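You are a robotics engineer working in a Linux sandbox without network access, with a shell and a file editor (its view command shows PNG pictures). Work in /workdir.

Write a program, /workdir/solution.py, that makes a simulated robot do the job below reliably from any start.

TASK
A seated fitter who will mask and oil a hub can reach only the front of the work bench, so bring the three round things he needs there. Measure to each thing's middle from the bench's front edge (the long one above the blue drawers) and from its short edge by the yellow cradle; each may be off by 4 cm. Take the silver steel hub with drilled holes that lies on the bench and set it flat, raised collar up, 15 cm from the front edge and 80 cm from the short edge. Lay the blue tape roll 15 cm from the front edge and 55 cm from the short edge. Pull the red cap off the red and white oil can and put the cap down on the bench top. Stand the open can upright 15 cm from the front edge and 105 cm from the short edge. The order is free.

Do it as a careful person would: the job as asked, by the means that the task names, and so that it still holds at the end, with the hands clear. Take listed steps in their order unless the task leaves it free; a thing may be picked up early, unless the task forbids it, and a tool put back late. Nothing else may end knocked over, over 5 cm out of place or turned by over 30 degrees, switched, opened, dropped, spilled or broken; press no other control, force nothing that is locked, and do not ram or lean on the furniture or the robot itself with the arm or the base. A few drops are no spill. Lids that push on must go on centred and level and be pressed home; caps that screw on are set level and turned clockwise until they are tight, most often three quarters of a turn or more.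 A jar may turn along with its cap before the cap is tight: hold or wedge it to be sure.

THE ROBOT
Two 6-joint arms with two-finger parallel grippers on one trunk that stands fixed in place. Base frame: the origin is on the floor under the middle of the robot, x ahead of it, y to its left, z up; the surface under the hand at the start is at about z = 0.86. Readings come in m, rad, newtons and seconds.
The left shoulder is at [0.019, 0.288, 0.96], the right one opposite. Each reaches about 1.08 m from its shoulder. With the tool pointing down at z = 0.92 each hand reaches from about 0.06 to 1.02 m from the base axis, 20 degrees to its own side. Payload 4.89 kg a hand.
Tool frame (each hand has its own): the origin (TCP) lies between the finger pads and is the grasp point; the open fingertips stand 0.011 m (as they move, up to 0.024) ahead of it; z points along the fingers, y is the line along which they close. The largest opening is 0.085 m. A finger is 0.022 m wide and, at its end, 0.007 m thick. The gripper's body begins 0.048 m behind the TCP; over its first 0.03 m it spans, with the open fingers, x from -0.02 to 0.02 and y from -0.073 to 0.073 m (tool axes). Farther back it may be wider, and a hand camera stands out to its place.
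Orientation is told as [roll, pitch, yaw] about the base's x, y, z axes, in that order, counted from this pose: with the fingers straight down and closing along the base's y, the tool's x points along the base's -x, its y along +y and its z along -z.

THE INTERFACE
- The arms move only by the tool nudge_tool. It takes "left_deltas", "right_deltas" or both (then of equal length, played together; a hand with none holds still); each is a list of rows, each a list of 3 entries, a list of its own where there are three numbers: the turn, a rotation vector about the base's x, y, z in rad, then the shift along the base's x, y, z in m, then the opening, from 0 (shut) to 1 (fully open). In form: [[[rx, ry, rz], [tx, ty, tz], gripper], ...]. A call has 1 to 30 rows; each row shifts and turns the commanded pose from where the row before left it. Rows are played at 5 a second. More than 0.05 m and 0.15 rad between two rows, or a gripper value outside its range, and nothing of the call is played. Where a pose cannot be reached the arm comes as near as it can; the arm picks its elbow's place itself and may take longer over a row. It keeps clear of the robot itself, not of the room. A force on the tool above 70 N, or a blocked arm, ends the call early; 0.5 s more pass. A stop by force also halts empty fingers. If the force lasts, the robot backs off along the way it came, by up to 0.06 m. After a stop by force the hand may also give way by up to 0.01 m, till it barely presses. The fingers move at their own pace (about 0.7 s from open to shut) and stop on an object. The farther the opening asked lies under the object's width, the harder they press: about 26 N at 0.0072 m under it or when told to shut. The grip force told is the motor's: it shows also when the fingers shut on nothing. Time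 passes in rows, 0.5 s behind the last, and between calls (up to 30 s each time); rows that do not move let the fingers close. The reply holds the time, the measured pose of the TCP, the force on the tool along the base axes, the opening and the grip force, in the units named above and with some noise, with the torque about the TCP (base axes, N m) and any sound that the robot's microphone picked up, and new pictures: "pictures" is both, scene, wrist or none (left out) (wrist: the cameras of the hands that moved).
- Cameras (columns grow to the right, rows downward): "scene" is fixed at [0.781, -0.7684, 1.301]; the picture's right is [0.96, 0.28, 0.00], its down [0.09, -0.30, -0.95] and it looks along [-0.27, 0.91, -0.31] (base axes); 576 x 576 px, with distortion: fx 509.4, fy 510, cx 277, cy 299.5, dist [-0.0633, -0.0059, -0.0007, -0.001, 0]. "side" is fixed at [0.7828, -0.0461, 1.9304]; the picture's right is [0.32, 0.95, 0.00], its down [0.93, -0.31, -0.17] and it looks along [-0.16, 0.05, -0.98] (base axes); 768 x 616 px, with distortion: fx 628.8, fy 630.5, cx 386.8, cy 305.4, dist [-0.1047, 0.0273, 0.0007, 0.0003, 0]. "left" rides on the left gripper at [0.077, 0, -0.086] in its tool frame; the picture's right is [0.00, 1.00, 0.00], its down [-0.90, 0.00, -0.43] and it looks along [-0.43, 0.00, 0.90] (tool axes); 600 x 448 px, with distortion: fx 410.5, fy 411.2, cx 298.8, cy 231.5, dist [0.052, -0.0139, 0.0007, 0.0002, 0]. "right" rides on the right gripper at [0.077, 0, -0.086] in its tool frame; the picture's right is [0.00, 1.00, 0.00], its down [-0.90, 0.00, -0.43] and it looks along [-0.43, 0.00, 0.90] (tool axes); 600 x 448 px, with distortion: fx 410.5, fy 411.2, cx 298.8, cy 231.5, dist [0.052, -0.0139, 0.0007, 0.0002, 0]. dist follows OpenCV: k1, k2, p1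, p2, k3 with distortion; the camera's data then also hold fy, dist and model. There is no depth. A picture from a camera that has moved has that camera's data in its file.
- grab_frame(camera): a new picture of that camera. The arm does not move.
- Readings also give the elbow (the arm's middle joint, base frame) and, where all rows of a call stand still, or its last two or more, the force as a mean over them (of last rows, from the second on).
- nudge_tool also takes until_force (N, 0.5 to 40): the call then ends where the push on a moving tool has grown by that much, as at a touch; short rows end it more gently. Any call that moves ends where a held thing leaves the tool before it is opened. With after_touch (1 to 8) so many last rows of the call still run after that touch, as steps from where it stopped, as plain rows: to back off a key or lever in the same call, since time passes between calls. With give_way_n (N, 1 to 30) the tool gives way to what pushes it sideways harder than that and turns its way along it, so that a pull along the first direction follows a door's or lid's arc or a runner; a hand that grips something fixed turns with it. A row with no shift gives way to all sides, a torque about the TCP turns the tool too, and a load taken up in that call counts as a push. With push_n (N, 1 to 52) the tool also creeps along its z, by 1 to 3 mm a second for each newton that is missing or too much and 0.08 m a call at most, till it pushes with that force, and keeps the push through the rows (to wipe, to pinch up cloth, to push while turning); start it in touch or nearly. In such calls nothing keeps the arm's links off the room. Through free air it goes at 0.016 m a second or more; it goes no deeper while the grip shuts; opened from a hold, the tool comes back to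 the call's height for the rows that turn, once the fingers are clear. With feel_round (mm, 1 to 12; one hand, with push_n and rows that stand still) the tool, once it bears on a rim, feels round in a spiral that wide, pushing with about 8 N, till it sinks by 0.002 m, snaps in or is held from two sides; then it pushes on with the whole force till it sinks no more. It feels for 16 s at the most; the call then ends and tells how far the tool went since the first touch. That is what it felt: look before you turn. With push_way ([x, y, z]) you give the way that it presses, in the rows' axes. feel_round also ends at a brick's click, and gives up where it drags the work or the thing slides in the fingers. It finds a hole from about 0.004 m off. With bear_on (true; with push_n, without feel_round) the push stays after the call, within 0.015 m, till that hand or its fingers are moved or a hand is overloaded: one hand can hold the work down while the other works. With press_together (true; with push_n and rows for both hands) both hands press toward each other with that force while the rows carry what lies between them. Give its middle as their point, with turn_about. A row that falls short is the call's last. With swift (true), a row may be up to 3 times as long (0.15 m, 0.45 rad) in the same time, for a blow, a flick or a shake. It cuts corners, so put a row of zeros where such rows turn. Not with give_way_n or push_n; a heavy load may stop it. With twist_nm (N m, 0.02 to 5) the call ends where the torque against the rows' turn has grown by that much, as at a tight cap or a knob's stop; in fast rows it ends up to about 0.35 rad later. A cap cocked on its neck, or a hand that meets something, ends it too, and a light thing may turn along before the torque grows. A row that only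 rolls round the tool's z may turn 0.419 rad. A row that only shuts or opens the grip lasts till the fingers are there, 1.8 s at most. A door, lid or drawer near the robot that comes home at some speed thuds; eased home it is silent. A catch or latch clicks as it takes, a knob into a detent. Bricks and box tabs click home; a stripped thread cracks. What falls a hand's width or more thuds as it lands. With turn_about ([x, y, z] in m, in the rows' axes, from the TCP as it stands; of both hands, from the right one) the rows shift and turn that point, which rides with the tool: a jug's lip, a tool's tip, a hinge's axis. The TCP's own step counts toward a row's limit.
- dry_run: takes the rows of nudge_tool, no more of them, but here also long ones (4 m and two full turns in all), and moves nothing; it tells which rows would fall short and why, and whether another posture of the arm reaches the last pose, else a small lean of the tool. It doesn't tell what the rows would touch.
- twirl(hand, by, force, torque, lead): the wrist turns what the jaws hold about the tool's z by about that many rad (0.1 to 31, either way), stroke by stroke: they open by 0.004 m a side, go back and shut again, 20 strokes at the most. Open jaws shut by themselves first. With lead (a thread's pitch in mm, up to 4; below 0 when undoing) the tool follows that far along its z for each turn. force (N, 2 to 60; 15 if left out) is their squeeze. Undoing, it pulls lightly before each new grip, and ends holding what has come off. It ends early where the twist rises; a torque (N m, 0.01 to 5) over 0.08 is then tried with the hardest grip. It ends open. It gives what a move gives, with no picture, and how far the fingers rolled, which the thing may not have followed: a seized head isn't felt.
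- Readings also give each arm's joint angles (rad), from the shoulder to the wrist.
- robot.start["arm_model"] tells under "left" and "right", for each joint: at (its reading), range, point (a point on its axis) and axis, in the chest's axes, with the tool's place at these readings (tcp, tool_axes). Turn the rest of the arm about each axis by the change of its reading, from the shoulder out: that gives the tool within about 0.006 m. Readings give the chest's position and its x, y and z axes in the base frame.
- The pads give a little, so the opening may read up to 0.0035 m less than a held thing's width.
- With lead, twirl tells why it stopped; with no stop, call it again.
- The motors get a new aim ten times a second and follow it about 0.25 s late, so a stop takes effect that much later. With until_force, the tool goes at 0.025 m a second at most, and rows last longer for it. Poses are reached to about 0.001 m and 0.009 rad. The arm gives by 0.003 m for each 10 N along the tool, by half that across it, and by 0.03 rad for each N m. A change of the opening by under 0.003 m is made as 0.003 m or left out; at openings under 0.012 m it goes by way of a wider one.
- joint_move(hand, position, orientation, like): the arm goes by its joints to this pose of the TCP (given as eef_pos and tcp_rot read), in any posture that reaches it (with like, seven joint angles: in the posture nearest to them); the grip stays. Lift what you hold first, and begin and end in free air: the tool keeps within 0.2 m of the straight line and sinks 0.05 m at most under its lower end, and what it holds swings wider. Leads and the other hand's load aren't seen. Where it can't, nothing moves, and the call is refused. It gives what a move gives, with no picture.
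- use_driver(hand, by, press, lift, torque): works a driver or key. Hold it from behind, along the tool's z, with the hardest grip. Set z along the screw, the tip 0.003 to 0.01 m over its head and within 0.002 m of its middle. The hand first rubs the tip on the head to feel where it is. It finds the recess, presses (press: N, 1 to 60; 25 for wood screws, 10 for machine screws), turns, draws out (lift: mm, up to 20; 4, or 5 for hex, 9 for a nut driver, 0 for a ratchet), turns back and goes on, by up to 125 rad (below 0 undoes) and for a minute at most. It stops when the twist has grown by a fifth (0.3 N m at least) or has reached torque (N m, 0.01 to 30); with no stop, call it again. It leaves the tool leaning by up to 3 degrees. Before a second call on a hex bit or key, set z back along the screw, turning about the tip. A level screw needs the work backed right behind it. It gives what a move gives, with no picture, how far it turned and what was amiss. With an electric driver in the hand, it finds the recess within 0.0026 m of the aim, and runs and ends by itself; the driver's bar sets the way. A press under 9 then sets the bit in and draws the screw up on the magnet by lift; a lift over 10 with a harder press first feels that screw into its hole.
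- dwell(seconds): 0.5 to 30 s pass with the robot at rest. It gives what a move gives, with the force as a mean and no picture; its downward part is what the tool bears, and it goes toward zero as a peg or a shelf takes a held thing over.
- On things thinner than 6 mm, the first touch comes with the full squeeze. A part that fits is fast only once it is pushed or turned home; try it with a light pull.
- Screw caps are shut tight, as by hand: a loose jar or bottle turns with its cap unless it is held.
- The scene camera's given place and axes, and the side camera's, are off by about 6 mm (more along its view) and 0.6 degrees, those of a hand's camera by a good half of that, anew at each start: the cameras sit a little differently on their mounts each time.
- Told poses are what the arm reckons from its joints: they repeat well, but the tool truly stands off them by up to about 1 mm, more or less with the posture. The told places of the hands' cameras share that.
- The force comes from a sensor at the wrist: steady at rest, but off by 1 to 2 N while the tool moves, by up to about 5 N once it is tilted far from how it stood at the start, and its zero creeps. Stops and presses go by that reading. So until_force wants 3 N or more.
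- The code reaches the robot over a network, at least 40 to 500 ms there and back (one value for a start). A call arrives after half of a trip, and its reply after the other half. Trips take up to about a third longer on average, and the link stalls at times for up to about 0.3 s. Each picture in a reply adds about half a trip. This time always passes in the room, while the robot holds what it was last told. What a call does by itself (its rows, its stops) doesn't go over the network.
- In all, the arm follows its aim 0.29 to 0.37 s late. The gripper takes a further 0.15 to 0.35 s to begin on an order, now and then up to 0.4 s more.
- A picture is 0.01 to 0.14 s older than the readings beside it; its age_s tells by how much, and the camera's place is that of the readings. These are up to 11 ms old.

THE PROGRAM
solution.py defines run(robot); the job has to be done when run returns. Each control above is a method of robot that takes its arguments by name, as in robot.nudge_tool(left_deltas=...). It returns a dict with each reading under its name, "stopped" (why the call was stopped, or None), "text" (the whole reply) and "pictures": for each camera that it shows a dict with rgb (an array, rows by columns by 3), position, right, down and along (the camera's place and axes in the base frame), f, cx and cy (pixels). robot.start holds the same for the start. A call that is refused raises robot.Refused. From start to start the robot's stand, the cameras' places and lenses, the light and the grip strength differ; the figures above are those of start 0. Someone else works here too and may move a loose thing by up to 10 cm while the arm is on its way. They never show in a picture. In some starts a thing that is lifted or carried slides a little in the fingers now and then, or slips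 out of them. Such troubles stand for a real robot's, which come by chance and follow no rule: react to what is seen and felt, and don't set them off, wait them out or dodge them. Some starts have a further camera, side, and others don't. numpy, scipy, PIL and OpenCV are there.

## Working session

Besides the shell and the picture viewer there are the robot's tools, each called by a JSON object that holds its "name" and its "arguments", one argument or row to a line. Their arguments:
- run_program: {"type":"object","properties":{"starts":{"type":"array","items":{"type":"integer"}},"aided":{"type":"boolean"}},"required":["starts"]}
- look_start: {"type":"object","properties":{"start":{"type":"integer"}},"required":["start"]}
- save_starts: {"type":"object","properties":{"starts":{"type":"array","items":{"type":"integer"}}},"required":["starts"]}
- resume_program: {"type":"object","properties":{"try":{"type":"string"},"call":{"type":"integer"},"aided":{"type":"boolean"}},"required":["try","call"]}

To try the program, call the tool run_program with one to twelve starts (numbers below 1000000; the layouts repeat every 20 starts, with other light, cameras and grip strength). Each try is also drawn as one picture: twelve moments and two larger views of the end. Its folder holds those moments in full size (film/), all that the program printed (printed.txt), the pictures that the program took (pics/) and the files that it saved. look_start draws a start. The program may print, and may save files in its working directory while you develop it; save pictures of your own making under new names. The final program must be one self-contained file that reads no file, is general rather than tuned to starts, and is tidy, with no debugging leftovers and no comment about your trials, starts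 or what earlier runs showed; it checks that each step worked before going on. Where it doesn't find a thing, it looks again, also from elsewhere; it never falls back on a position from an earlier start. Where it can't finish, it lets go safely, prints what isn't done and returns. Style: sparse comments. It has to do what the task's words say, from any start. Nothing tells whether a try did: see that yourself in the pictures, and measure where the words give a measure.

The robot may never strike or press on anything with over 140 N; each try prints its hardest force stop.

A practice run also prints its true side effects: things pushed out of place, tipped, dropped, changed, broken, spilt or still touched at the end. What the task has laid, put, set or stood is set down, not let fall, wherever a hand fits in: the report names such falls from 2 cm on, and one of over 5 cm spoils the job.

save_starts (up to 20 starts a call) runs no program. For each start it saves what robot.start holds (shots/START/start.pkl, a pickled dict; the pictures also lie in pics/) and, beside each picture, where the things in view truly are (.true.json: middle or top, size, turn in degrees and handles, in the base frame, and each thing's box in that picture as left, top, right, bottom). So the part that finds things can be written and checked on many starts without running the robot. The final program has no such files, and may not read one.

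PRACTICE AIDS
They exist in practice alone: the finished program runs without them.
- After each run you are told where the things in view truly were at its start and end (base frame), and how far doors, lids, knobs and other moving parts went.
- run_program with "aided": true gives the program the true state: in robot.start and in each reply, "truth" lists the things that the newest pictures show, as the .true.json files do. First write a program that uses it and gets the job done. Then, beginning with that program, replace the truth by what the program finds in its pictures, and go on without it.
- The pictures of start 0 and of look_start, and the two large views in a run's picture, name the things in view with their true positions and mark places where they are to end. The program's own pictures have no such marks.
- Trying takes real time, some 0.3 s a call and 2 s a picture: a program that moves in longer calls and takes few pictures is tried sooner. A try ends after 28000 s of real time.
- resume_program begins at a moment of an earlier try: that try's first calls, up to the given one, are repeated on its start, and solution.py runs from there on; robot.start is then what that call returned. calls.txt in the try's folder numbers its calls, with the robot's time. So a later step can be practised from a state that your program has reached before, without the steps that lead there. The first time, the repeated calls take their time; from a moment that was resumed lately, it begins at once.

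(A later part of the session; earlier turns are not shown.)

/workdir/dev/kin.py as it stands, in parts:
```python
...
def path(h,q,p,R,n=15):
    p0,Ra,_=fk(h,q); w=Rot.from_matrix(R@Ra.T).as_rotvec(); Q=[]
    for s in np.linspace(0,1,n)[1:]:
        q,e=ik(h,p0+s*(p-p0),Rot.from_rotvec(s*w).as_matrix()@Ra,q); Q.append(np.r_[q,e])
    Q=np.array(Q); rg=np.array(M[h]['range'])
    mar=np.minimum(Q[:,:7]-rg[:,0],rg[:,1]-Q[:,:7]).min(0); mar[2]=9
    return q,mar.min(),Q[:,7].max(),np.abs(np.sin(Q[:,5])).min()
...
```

View /tmp/a.png

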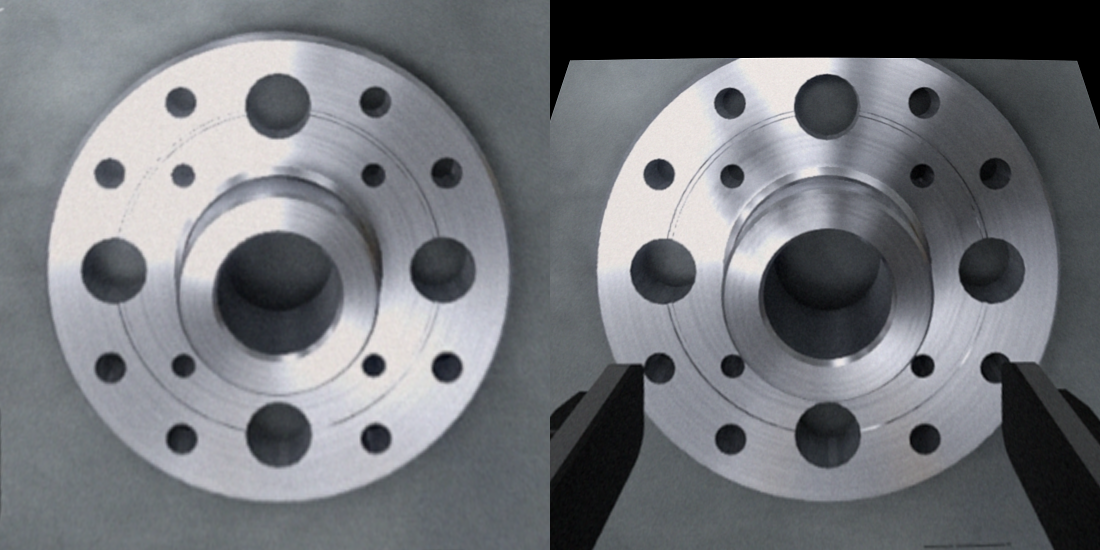

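```bash
cd /workdir && cat > dev/percep.py <<'EOF'
"""Bring the tape roll, the opened oil can and the hub to the front of the work bench."""
import cv2
import numpy as np
from scipy.optimize import least_squares
from scipy.spatial.transform import Rotation

NOMINAL_BENCH_Z = 0.86
FROM_FRONT = 0.15
FROM_SHORT = {"tape": 0.55, "hub": 0.80, "can": 1.05}
NEAR_ENOUGH = 0.022

RADIUS = {"tape": 0.056, "hub": 0.095, "can": 0.033, "cap": 0.033}
TAPE_HEIGHT, TAPE_WALL_RADIUS = 0.025, 0.047
CAP_HEIGHT, CAP_SEAT = 0.046, 0.130
HUB_FLANGE = 0.014
# One quarter of the flange: distance from the middle, angle in degrees, radius.
HUB_HOLES = [(0.066, 0, 0.013), (0.078, 30, 0.006), (0.054, 45, 0.0047), (0.078, 60, 0.006)]

UP = np.array([0.0, 0.0, 1.0])
TOOL_DOWN = np.diag([-1.0, 1.0, -1.0])
FINGERTIP = 0.011
FULL_OPENING = 0.085


def norm(v):
    return float(np.linalg.norm(v))


def heading(degrees):
    a = np.radians(degrees)
    return np.stack([np.cos(a), np.sin(a)], axis=-1)


def bearing(v):
    return float(np.degrees(np.arctan2(v[1], v[0])))


class View:
    """A picture from a hand camera, with the hand's own fingers masked out."""

    def __init__(self, picture, tcp, tool, opening):
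        self.rgb = np.asarray(picture["rgb"], np.float32)
        self.position = np.array(picture["position"], float)
        self.axes = np.array([picture[k] for k in ("right", "down", "along")], float)
        self.matrix = np.array([[picture["f"], 0, picture["cx"]],
                                [0, picture.get("fy", picture["f"]), picture["cy"]],
                                [0, 0, 1]], float)
        self.dist = np.array(picture.get("dist", np.zeros(5)), float)
        self.clear = np.zeros(self.rgb.shape[:2], np.uint8)
        self.clear[2:-2, 2:-2] = 1
        inner = opening / 2 - 0.004
        tip = 0.03 - 0.16 * opening
        for side in (-1, 1):
            outline = [(inner, tip), (inner + 0.016, tip), (inner, -0.035), (inner + 0.04, -0.035)]
            corners = np.array([[x, side * y, z] for y, z in outline for x in (-0.016, 0.016)])
            pixels = self.pixels(tcp + corners @ tool.T).astype(np.int32)
            cv2.fillConvexPoly(self.clear, cv2.convexHull(pixels), 0)

    def slopes(self, points):
        local = (points - self.position) @ self.axes.T
        return local[..., :2] / np.maximum(local[..., 2:], 1e-3)

    def pixels(self, points):
        x, y = np.moveaxis(np.clip(self.slopes(points), -1.5, 1.5), -1, 0)
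        k1, k2, p1, p2, k3 = self.dist
        r2 = np.minimum(x * x + y * y, 1.5)
        gain = 1 + r2 * (k1 + r2 * (k2 + r2 * k3))
        bent = np.stack([x * gain + 2 * p1 * x * y + p2 * (r2 + 2 * x * x),
                         y * gain + 2 * p2 * x * y + p1 * (r2 + 2 * y * y)], axis=-1)
        return (bent * self.matrix.diagonal()[:2] + self.matrix[:2, 2]).astype(np.float32)

    def unbend(self, pixels):
        pixels = np.asarray(pixels, float).reshape(-1, 1, 2)
        return cv2.undistortPoints(pixels, self.matrix, self.dist)[:, 0]

    def on_plane(self, slope, z):
        ray = np.append(slope, 1) @ self.axes
        return (self.position + ray * (z - self.position[2]) / min(ray[2], -0.05))[:2]

    def sample(self, xy, z):
        """Log colours at a grid of points on a level plane, and where they are valid."""
        pixels = self.pixels(np.dstack([xy, np.full(xy.shape[:2], z)]))
        smooth = cv2.GaussianBlur(np.log(self.rgb + 12), (0, 0), 0.8)
        colours = cv2.remap(smooth, pixels, None, cv2.INTER_LINEAR)
        valid = cv2.remap(self.clear, pixels, None, cv2.INTER_NEAREST)
        return colours, cv2.erode(valid, np.ones((5, 5), np.uint8)).astype(np.float32)

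    def mask(self, colour):
        r, g, b = np.moveaxis(cv2.GaussianBlur(self.rgb, (0, 0), 0.8), -1, 0)
        if colour == "red":
            hit = (r - np.maximum(g, b) > 0.3 * r + 6) & (g - b < 0.25 * (r - b))
        elif colour == "blue":
            hit = (b - r > 0.38 * b + 4) & (b - g > 0.2 * b)
        else:
            hit = (g - b > 0.5 * g + 10) & (g > 0.6 * r) & (g < 1.05 * r)
        return hit.astype(np.uint8) & self.clear

    def blobs(self, colour):
        """Yield each patch's outline, which of its points are true edges, and its solidity."""
        mask = cv2.morphologyEx(self.mask(colour), cv2.MORPH_OPEN, np.ones((3, 3), np.uint8))
        inside = cv2.erode(self.clear, np.ones((5, 5), np.uint8))
        for outline in cv2.findContours(mask, cv2.RETR_EXTERNAL, cv2.CHAIN_APPROX_NONE)[0]:
            area = cv2.contourArea(outline)
            if area > 150:
                free = inside[outline[:, 0, 1], outline[:, 0, 0]] > 0
                yield self.unbend(outline), free, area / cv2.contourArea(cv2.convexHull(outline))


def cylinder(middle, axis, radius, length):
    """Points on both rims."""
    u = np.cross(axis, [1.0, 0, 0] if abs(axis[2]) > 0.7 else UP)
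    u /= norm(u)
    rim = radius * heading(np.arange(0, 360, 6)) @ np.array([u, np.cross(axis, u)])
    return np.vstack([middle + rim + end * length * axis for end in (-0.5, 0.5)])


def fit_outline(view, outline, free, model, guess, ways=None):
    """Fit a convex model to a patch by their extents; gives the parameters and the misfit in m."""
    ways = heading(np.arange(0, 360, 10)) if ways is None else ways
    extents = outline @ ways.T
    seen = free[extents.argmax(axis=0)]
    if seen.sum() < 14:
        return guess, np.inf
    extents, ways = extents.max(axis=0)[seen], ways[seen]

    def misfit(parameters):
        return (view.slopes(model(parameters)) @ ways.T).max(axis=0) - extents

    fit = least_squares(misfit, guess, loss="soft_l1", f_scale=0.005, max_nfev=30)
    depth = abs((model(fit.x).mean(axis=0) - view.position) @ view.axes[2])
    return fit.x, float(np.percentile(np.abs(fit.fun), 85) * max(depth, 0.1))


def best_fit(fits, limit):
    fits = [fit for fit in fits if fit[1] < limit]
    return min(fits, key=lambda fit: fit[1])[0] if fits else None


def find_upright(view, colour, radius, foot_z, height, limit):
    z = foot_z + height / 2

    def model(xy):
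        return cylinder(np.append(xy, z), UP, radius, height)

    return best_fit([fit_outline(view, outline, free, model, view.on_plane(outline.mean(axis=0), z))
                     for outline, free, solidity in view.blobs(colour)
                     if solidity > 0.85 or colour == "blue"], limit)


def find_tape(view, bench_z):
    return find_upright(view, "blue", RADIUS["tape"], bench_z, TAPE_HEIGHT, 0.0045)


def find_seated_cap(view, bench_z):
    return find_upright(view, "red", RADIUS["cap"], bench_z + CAP_SEAT, CAP_HEIGHT - 0.002, 0.003)


def find_loose_cap(view, bench_z):
    return find_upright(view, "red", RADIUS["cap"], bench_z, CAP_HEIGHT - 0.002, 0.0025)


def find_can_foot(view, bench_z):
    """The standing can, by the lower edge of its red band under the white label."""
    def model(xy):
        return cylinder(np.append(xy, bench_z + 0.005), UP, RADIUS["can"] - 0.0005, 0.004)

    fits = []
    for outline, free, solidity in view.blobs("red"):
        guess = view.on_plane(outline.mean(axis=0), bench_z + 0.015)
        foot, above = view.slopes(np.array([[*guess, bench_z], [*guess, bench_z + 0.02]]))
        ways = heading(bearing(foot - above) + np.arange(-75, 76, 10))
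        if solidity < 0.85:
            fits.append(fit_outline(view, outline, free, model, guess, ways))
    return best_fit(fits, 0.0015)


def hub_pattern(turn, cell):
    """Edge normals, dark to bright, of the flange's holes."""
    half = round(0.09 / cell)
    grid = np.dstack(np.mgrid[-half:half + 1, -half:half + 1]) * cell
    pattern = np.zeros(grid.shape, np.float32)
    for distance, angle, radius in HUB_HOLES:
        for quarter in range(0, 360, 90):
            offset = grid - distance * heading(turn + angle + quarter)
            r = np.linalg.norm(offset, axis=-1, keepdims=True) + 1e-9
            pattern += offset / r * np.exp(-0.5 * ((r - radius) / (0.7 * cell)) ** 2)
    return pattern


def find_hub(views, bench_z, cell=0.002):
    """Match the hole pattern in the pictures, flattened onto the flange's plane."""
    middle = np.mean([view.on_plane([0, 0], bench_z) for view in views], axis=0)
    half = round(min(max(view.position[2] for view in views) - bench_z + 0.05, 0.5) / cell)
    grid = middle + np.dstack(np.mgrid[-half:half + 1, -half:half + 1]) * cell
    edges = np.zeros(grid.shape, np.float32)
    seen = np.zeros(grid.shape[:2], np.float32)
    for view in views:
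        colours, valid = view.sample(grid, bench_z + HUB_FLANGE)
        slope = np.dstack(np.gradient(colours.mean(axis=-1)))
        edges += slope * (valid / (np.linalg.norm(slope, axis=-1) + 0.04))[..., None]
        seen += valid
    best, place, visible = 0.0, None, None
    for turn in range(0, 90, 3):
        pattern = hub_pattern(turn, cell)
        weight = np.linalg.norm(pattern, axis=-1)
        visible = cv2.filter2D(seen, -1, weight, borderType=cv2.BORDER_CONSTANT)
        match = sum(cv2.filter2D(edges[..., k], -1, pattern[..., k], borderType=cv2.BORDER_CONSTANT)
                    for k in (0, 1))
        score = match / (visible + 0.15 * weight.sum())
        if score.max() > best:
            best, place = score.max(), grid[np.unravel_index(score.argmax(), score.shape)]
    return place, best


def find_edge(view, bench_z, origin, outwards, span, sweep):
    """The straight edge where the bright bench top ends, about square to the bearing outwards.

    Gives points on it. span is the stretch of the edge to use, counted from origin.
    """
    across = np.arange(-0.45, 0.45, 0.002)
    along = np.arange(*span, 0.004)
    best, points = 0.6, None
    for angle in outwards + np.arange(-sweep, sweep + 0.1, 0.5):
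        grid = (origin + across[:, None, None] * heading(angle)
                + along[None, :, None] * heading(angle + 90))
        colours, valid = view.sample(grid, bench_z)
        level = colours.min(axis=-1)
        valid = valid[:-4] * valid[4:]
        if valid.sum() < 1000:
            continue
        bright = level[:-4] > np.percentile(level[:-4][valid > 0], 75) - 0.5
        drop = np.clip((level[:-4] - level[4:]) / 0.25, -1, 4) * valid * bright
        score = (np.minimum(drop, 1) + 0.05 * drop).sum(axis=1) / np.maximum(valid.sum(axis=1), 0.5 * len(along))
        row = score.argmax()
        if score[row] > best:
            best, points = score[row], grid[row + 2][drop[row] > 0.5]
    return points
EOF
cat > dev/tp.py <<'EOF'
import sys,glob,pickle,json,time; sys.path.insert(0,'dev')
from percep import *
CA=np.array([[0,1,0],[-.9026,0,-.4305],[-.4305,0,.9026]])
def mk(p,op=.085):
    A=np.array([p['right'],p['down'],p['along']]); R=A.T@CA
    return View(p,p['position']-R@[.077,0,-.086],R,op)
def err(x,T,n):
    if x is None: return '   -     '
    if n not in T: return '?%s'%x.round(2)
    return '%4.0f %4.0f'%tuple((x[:2]-T[n]['centre'][:2])*1000)
if __name__=='__main__':
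  for f in sorted(sum([glob.glob(a) for a in sys.argv[1:]],[])):
    if 'scene' in f or 'held' in f: continue
    p=pickle.load(open(f,'rb')); T=p['truth']; v=mk(p,.056 if 'tape' in f and '004' in f else .085); t=time.time()
    h,s=find_hub([v],.86)
    print(f[5:-4].ljust(32),'T',err(find_tape(v,.86),T,'masking tape'),'|S',err(find_seated_cap(v,.86),T,'penetrating oil can'),'|F',err(find_can_foot(v,.86),T,'penetrating oil can'),'|C',err(find_loose_cap(v,.86),T,'lid'),'|H',err(h,T,'drilled steel hub'),'%.2f'%s,'%.1fs'%(time.time()-t))
EOF
python3 dev/tp.py 'runs/002*/v*.pkl' 'runs/005*25/v*.pkl' 'runs/004*2/v*.pkl'
cat > dev/te.py <<'EOF'
from tp import *
for i in range(0,20):
    s=pickle.load(open(f'shots/{i}/start.pkl','rb')); o=[]
    for h in ('left','right'):
        v=mk(s['pictures'][h]); t=time.time(); P=find_edge(v,.86,v.position[:2],180,(-.3,.3),20)
        g=v.rgb.mean(-1)[325:345].mean(0); th=g[250:350].mean()*.45; l=np.where(g[:220]<th)[0].max(); r=380+np.where(g[380:]<th)[0].min()
        o.append('%s %s mid %.0f w %d'%(None if P is None else P[[0,-1],0].round(3),v.position[0].round(2),(l+r)/2-298.8,r-l))
    print(i,*o)
for f in glob.glob('runs/*/v00_left_corner.pkl'):
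    v=mk(pickle.load(open(f,'rb'))); P=find_edge(v,.86,v.position[:2],180,(-.3,.3),20); Q=find_edge(v,.86,P.mean(0),90,(-.25,-.01),2); print(f,P[[0,-1]].round(3).tolist(),Q.mean(0).round(3),len(Q))
EOF
PYTHONPATH=dev python3 dev/te.py
```

```text
002_start0/v00_left_corner       T    -      |S    -      |F    -      |C    -      |H  262  631 0.25 1.1s
002_start0/v01_left_survey       T   -2    2 |S    -      |F    -      |C    -      |H   -1    1 0.73 1.1s
002_start0/v02_right_survey      T    -      |S    -      |F   -5    2 |C    -      |H   -6    2 0.54 1.1s
002_start0/v03_left_tape         T   -2    1 |S    -      |F    -      |C    -      |H  318  204 0.24 0.4s
002_start0/v04_left_tape         T   -1    2 |S    -      |F    -      |C    -      |H  103  185 0.18 0.3s
002_start0/v05_left_hub          T    -      |S    -      |F    -      |C    -      |H   -2    1 0.74 0.4s
002_start0/v06_left_hub          T    -      |S    -      |F    -      |C    -      |H   -2    1 0.70 0.3s
002_start0/v07_left_hub          T    -      |S    -      |F    -      |C    -      |H   -4    1 0.40 0.3s
002_start0/v08_left_can          T    -      |S    -      |F   -1    0 |C    -      |H   -3    2 0.64 1.1s
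002_start0/v09_right_canside     T    -      |S    -      |F    6    0 |C    -      |H  -97  -76 0.25 0.4s
002_start0/v11_right_canside     T    -      |S   10    1 |F    3   -1 |C    -      |H  -50 -196 0.23 0.3s
004_start2/v00_left_corner       T    -      |S    -      |F    -      |C    -      |H    3  788 0.24 1.1s
004_start2/v01_left_survey       T    7   -2 |S    -      |F    -      |C    -      |H    4   -6 0.72 1.1s
004_start2/v02_right_survey      T    -      |S   -1    1 |F   -0    2 |C    -      |H    1    2 0.61 1.2s
004_start2/v03_right_can         T    -      |S   -1    1 |F    -      |C    -      |H   -2    2 0.51 0.5s
004_start2/v04_right_can         T    -      |S   -1    1 |F    -      |C    -      |H   -1    3 0.50 0.4s
004_start2/v05_right_canat       T    -      |S   -0    1 |F   -1    2 |C    -      |H  221 -393 0.22 0.4s
004_start2/v07_left_side         T    -      |S    3    0 |F    0    4 |C    -      |H -237 -217 0.15 0.3s
004_start2/v11_right_capdone     T    -      |S    -      |F    -      |C    1    1 |H   45 -468 0.18 0.4s
004_start2/v12_right_end         T    -      |S    -      |F    -      |C   -1    1 |H    1    4 0.37 1.1s
004_start2/v13_left_candone      T    -      |S    -      |F   -1    5 |C    -      |H   -2 -695 0.21 0.4s
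004_start2/v14_left_hub          T    -      |S    -      |F    -      |C    -      |H    3   -6 0.58 0.4s
004_start2/v15_left_hub          T    -      |S    -      |F    -      |C    -      |H   -2   -6 0.38 0.3s
004_start2/v16_left_hubat        T    -      |S    -      |F    -      |C    -      |H -136   -6 0.34 0.3s
004_start2/v19_left_hubdone      T    -      |S    -      |F    -      |C    -      |H    6   -3 0.51 0.4s
004_start2/v20_left_tape         T    1   -6 |S    -      |F    -      |C    -      |H  249  270 0.15 0.4s
004_start2/v21_left_tape         T   -0   -6 |S    -      |F    -      |C    -      |H  145  166 0.23 0.3s
004_start2/v22_left_tapeat       T    0   -6 |S    -      |F    -      |C    -      |H  135  238 0.22 0.3s
004_start2/v24_left_tapedone     T   -0   -7 |S    -      |F    -      |C    -      |H -112  135 0.19 0.4s
004_start2/v25_left_end          T    3   -1 |S    -      |F    -      |C    -      |H    6   -5 0.60 1.1s
005_start25/v00_right_canside    T    -      |S   10   -0 |F    7   -0 |C    -      |H  -15 -472 0.20 0.4s
005_start25/v01_right_canside    T    -      |S   10    0 |F    5    1 |C    -      |H  -31 -191 0.22 0.3s
005_start25/v02_right_canat      T    -      |S    6    1 |F    -      |C    -      |H   90 -216 0.16 0.3s
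005_start25/v04_left_cap         T    -      |S   -2    1 |F    -      |C    -      |H -345 -226 0.24 0.5s
005_start25/v05_left_cap         T    -      |S   -1    0 |F    -      |C    -      |H -369 -321 0.27 0.4s
005_start25/v08_left_capair      T    -      |S    -      |F    -      |C    -      |H -362 -220 0.25 0.4s
005_start25/v09_left_capdone     T    -      |S    -      |F    -      |C    -      |H -410  448 0.16 0.4s
005_start25/v10_right_candone    T    -      |S    -      |F    5    0 |C    -      |H -291 -239 0.21 0.3s
005_start25/v11_right_candone    T    -      |S    -      |F    -      |C    -      |H  235 -702 0.21 1.1s
005_start25/v12_left_hub         T    -      |S    -      |F    -      |C    -      |H   -1    4 0.55 0.3s
005_start25/v13_right_hub        T    -      |S    -      |F    -      |C    -      |H   -2    5 0.53 0.3s
005_start25/v14_left_hubat       T    -      |S    -      |F    -      |C    -      |H    0    4 0.27 0.3s
005_start25/v15_right_hubat      T    -      |S    -      |F    -      |C    -      |H   -2    4 0.42 0.3s
005_start25/v21_left_hubdone     T    -      |S    -      |F    -      |C    -      |H   -2    4 0.57 0.3sTraceback (most recent call last):
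  File "/workdir/dev/te.py", line 1, in <module>
    from tp import *
  File "/workdir/dev/tp.py", line 2, in <module>
    from percep import *
  File "/workdir/dev/percep.py", line 2, in <module>
    import cv2
ModuleNotFoundError: No module named 'cv2'
```

```bash
cd /workdir && python3 dev/te.py
```

```text
0 [0.417 0.422] 0.37 mid -0 w 291 [0.411 0.417] 0.35 mid 6 w 303
1 None 0.46 mid 12 w 280 [0.423 0.423] 0.4 mid -9 w 280
2 [0.425 0.422] 0.44 mid -17 w 314 [0.422 0.415] 0.43 mid 5 w 301
3 [0.422 0.422] 0.38 mid -9 w 286 None 0.44 mid 12 w 291
4 [0.417 0.422] 0.38 mid -1 w 302 None 0.46 mid 18 w 196
5 None 0.46 mid 5 w 297 [0.424 0.424] 0.42 mid 5 w 287
6 [0.422 0.422] 0.44 mid -0 w 285 [0.421 0.416] 0.36 mid 4 w 275
7 [0.419 0.419] 0.3 mid -2 w 308 [0.415 0.415] 0.39 mid -0 w 303
8 [0.417 0.422] 0.37 mid 5 w 290 [0.426 0.422] 0.44 mid -5 w 305
9 [0.425 0.425] 0.44 mid -11 w 295 [0.421 0.412] 0.43 mid 4 w 286
10 [0.427 0.427] 0.38 mid 11 w 277 [0.422 0.427] 0.42 mid 12 w 303
11 [0.417 0.417] 0.38 mid 10 w 277 [0.416 0.42 ] 0.42 mid -2 w 296
12 [0.42  0.426] 0.36 mid 3 w 294 [0.424 0.424] 0.41 mid -11 w 288
13 [0.416 0.416] 0.39 mid 5 w 303 [0.416 0.421] 0.41 mid 2 w 290
14 [0.419 0.419] 0.38 mid 12 w 326 [0.42  0.415] 0.36 mid -5 w 301
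15 [0.426 0.426] 0.3 mid 8 w 321 [0.425 0.42 ] 0.43 mid -6 w 286
16 [0.418 0.423] 0.37 mid 2 w 288 [0.421 0.418] 0.44 mid 12 w 277
17 [0.421 0.421] 0.3 mid 16 w 288 [0.415 0.42 ] 0.43 mid 3 w 290
18 [0.419 0.419] 0.3 mid -4 w 320 [0.422 0.419] 0.44 mid -7 w 292
19 [0.422 0.427] 0.37 mid -10 w 291 [0.421 0.421] 0.4 mid -6 w 288
runs/002_start0/v00_left_corner.pkl [[0.418, 0.818], [0.422, 0.326]] [0.559 0.817] 52
runs/004_start4/v00_left_corner.pkl [[0.417, 0.716], [0.421, 0.304]] [0.552 0.721] 56
runs/004_start2/v00_left_corner.pkl [[0.418, 0.767], [0.426, 0.303]] [0.555 0.77 ] 57
runs/004_start0/v00_left_corner.pkl [[0.418, 0.817], [0.423, 0.305]] [0.559 0.817] 52
runs/004_start25/v00_left_corner.pkl [[0.419, 0.765], [0.423, 0.305]] [0.559 0.767] 57
```

```bash
cd /workdir && python3 - <<'EOF'
s=open('dev/percep.py').read()
s=s.replace('''    def __init__(self, picture, tcp, tool, opening):
        self.rgb = np.asarray(picture["rgb"], np.float32)
        self.position = np.array(picture["position"], float)
''','''    def __init__(self, picture, tcp, tool, opening, mount_error=(0, 0, 0)):
        self.rgb = np.asarray(picture["rgb"], np.float32)
        self.position = np.array(picture["position"], float) + tool @ mount_error
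''')
s=s.replace('''def cylinder(''','''def find_mount_error(picture, tcp, tool, opening):
    """How far the camera sits off its told place (tool axes), from the open fingers' outline."""
    view = View(picture, tcp, tool, opening)
    level = cv2.GaussianBlur(np.log(view.rgb.mean(axis=-1) + 12), (0, 0), 1.2)
    y, half, margin = opening / 2, FINGER_WIDTH / 2, 0.0007
    edges = [((0.009, y, FINGERTIP), (-0.009, y, FINGERTIP), (0, -margin, 0)),
             ((half, y + 0.001, FINGERTIP), (half, y + 0.006, FINGERTIP), (margin, 0, 0)),
             ((-half, y, 0.008), (-half, y, -0.012), (0, -margin, 0))]
    steps = np.mgrid[-14:15, -12:13, -16:17].reshape(3, -1).T * 0.001
    contrast = np.zeros(len(steps))
    for start, end, outwards in edges:
        for mirror in ([1, 1, 1], [1, -1, 1]):
            for sign in (1, -1):
                points = (np.linspace(start, end, 6) + sign * np.array(outwards)) * mirror
                pixels = view.pixels(tcp + (points - steps[:, None]) @ tool.T)
                contrast += sign * cv2.remap(level, pixels, None, cv2.INTER_LINEAR,
                                             borderMode=cv2.BORDER_REPLICATE).mean(axis=1)
    return steps[contrast.argmax()] if contrast.max() > 1.5 else np.zeros(3)


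def cylinder(''',1)
s=s.replace("FINGERTIP = 0.011\n","FINGERTIP, FINGER_WIDTH = 0.011, 0.022\n")
open('dev/percep.py','w').write(s)
EOF
cat > dev/tc.py <<'EOF'
from tp import *
ims=[]
for i in range(0,20):
    s=pickle.load(open(f'shots/{i}/start.pkl','rb')); o=[]
    for h in ('left','right'):
        t=time.time(); a=(s['pictures'][h],np.array(s[h+'_eef_pos']),Rotation.from_euler('xyz',s[h+'_tcp_rot']).as_matrix()@TOOL_DOWN,s[h+'_opening'])
        e=find_mount_error(*a); o.append((e*1000).round())
        v=View(*a,e); im=s['pictures'][h]['rgb'].copy()
        for m in (1,-1):
            P=np.array([[.011,.0495,.011],[.011,.0425,.011],[-.011,.0425,.011],[-.011,.0425,-.02]])*[1,m,1]
            cv2.polylines(im,[v.pixels(a[1]+P@a[2].T).round().astype('i4')],False,(255,0,0),1)
        cv2.drawContours(im,cv2.findContours(v.clear,cv2.RETR_LIST,cv2.CHAIN_APPROX_NONE)[0],-1,(0,255,0),1)
        if i in(0,2,4,14,15,17): ims.append(im[250:])
    print(i,*o,end=' | ' if i%3<2 else '\n')
cv2.imwrite('/tmp/a.png',np.vstack([np.hstack(ims[k:k+3]) for k in range(0,12,3)])[...,::-1])
for n in (0,2,4):
    s=pickle.load(open(f'shots/{n}/start.pkl','rb')); print()
    E={h:find_mount_error(s['pictures'][h],np.array(s[h+'_eef_pos']),TOOL_DOWN,.085) for h in ('left','right')}
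    for f in sorted(glob.glob(f'runs/004_start{n}/v*.pkl')+glob.glob(f'runs/005_start{n}/v0[01]*.pkl')):
        if not any(k in f for k in ('v04_r','v07','v14','v21','canside')): continue
        p=pickle.load(open(f,'rb')); T=p['truth']; A=np.array([p['right'],p['down'],p['along']]); R=A.T@CA
        v=View(p,p['position']-R@[.077,0,-.086],R,.056 if 'tape' in f else .085,E['left' if 'left' in f else 'right']); h,sc=find_hub([v],.86)
        print(f[5:-4].ljust(32),'T',err(find_tape(v,.86),T,'masking tape'),'|S',err(find_seated_cap(v,.86),T,'penetrating oil can'),'|F',err(find_can_foot(v,.86),T,'penetrating oil can'),'|H',err(h if sc>.35 else None,T,'drilled steel hub'),'%.2f'%sc)
EOF
python3 dev/tc.py
```

```text
0 [-1. -1.  1.] [-2. -1.  4.] | 1 [ 5. -4. -3.] [ 3.  2. -4.] | 2 [-2.  5.  7.] [ 1. -2.  3.]
3 [2. 3. 0.] [ 5. -3.  1.] | 4 [0. 0. 5.] [ 0. -2.  3.] | 5 [ 4. -1.  4.] [ 3. -2. -1.]
6 [ 2. -1. -1.] [ 2. -1. -6.] | 7 [0. 0. 7.] [-3.  0.  4.] | 8 [-1. -1.  1.] [4. 1. 5.]
9 [3. 3. 3.] [ 2. -2. -2.] | 10 [ 7. -3. -4.] [ 5. -3.  3.] | 11 [-1. -4. -3.] [-2.  0.  1.]
12 [ 5. -1.  2.] [ 3.  3. -1.] | 13 [-1.  0.  5.] [-1. -1.  1.] | 14 [-3. -4. 11.] [0. 2. 3.]
15 [ 3. -2. 10.] [ 4.  1. -2.] | 16 [2. 0. 0.] [ 2. -4. -5.] | 17 [ 3. -4.  0.] [-2. -1. -1.]
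18 [-2.  1. 11.] [0. 2. 1.] | 19 [3. 3. 1.] [ 0.  2. -1.] | 
004_start0/v04_right_can         T    -      |S   -2    0 |F    -      |H   -3   -1 0.46
004_start0/v07_left_side         T    -      |S    4   -1 |F    2   -1 |H    -      0.16
004_start0/v14_left_hub          T    -      |S    -      |F    -      |H   -1    1 0.69
004_start0/v21_left_tape         T    0    1 |S    -      |F    -      |H    -      0.19

004_start2/v04_right_can         T    -      |S    -      |F    -      |H   -2   -3 0.51
004_start2/v07_left_side         T    -      |S   -0   -4 |F   -1   -3 |H    -      0.16
004_start2/v14_left_hub          T    -      |S    -      |F    -      |H   -1    1 0.69
004_start2/v21_left_tape         T    0   -1 |S    -      |F    -      |H    -      0.19

004_start4/v04_right_can         T    -      |S    1    0 |F    -      |H    1   -2 0.47
004_start4/v07_left_side         T    -      |S    2   -6 |F    1   -5 |H    -      0.18
004_start4/v14_left_hub          T    -      |S    -      |F    -      |H   -4   -1 0.68
004_start4/v21_left_tape         T   -0    1 |S    -      |F    -      |H    -      0.20
005_start4/v00_right_canside     T    -      |S   -3   -0 |F   -1   -0 |H    -      0.20
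005_start4/v01_right_canside     T    -      |S   -1   -0 |F    1   -0 |H    -      0.20
```

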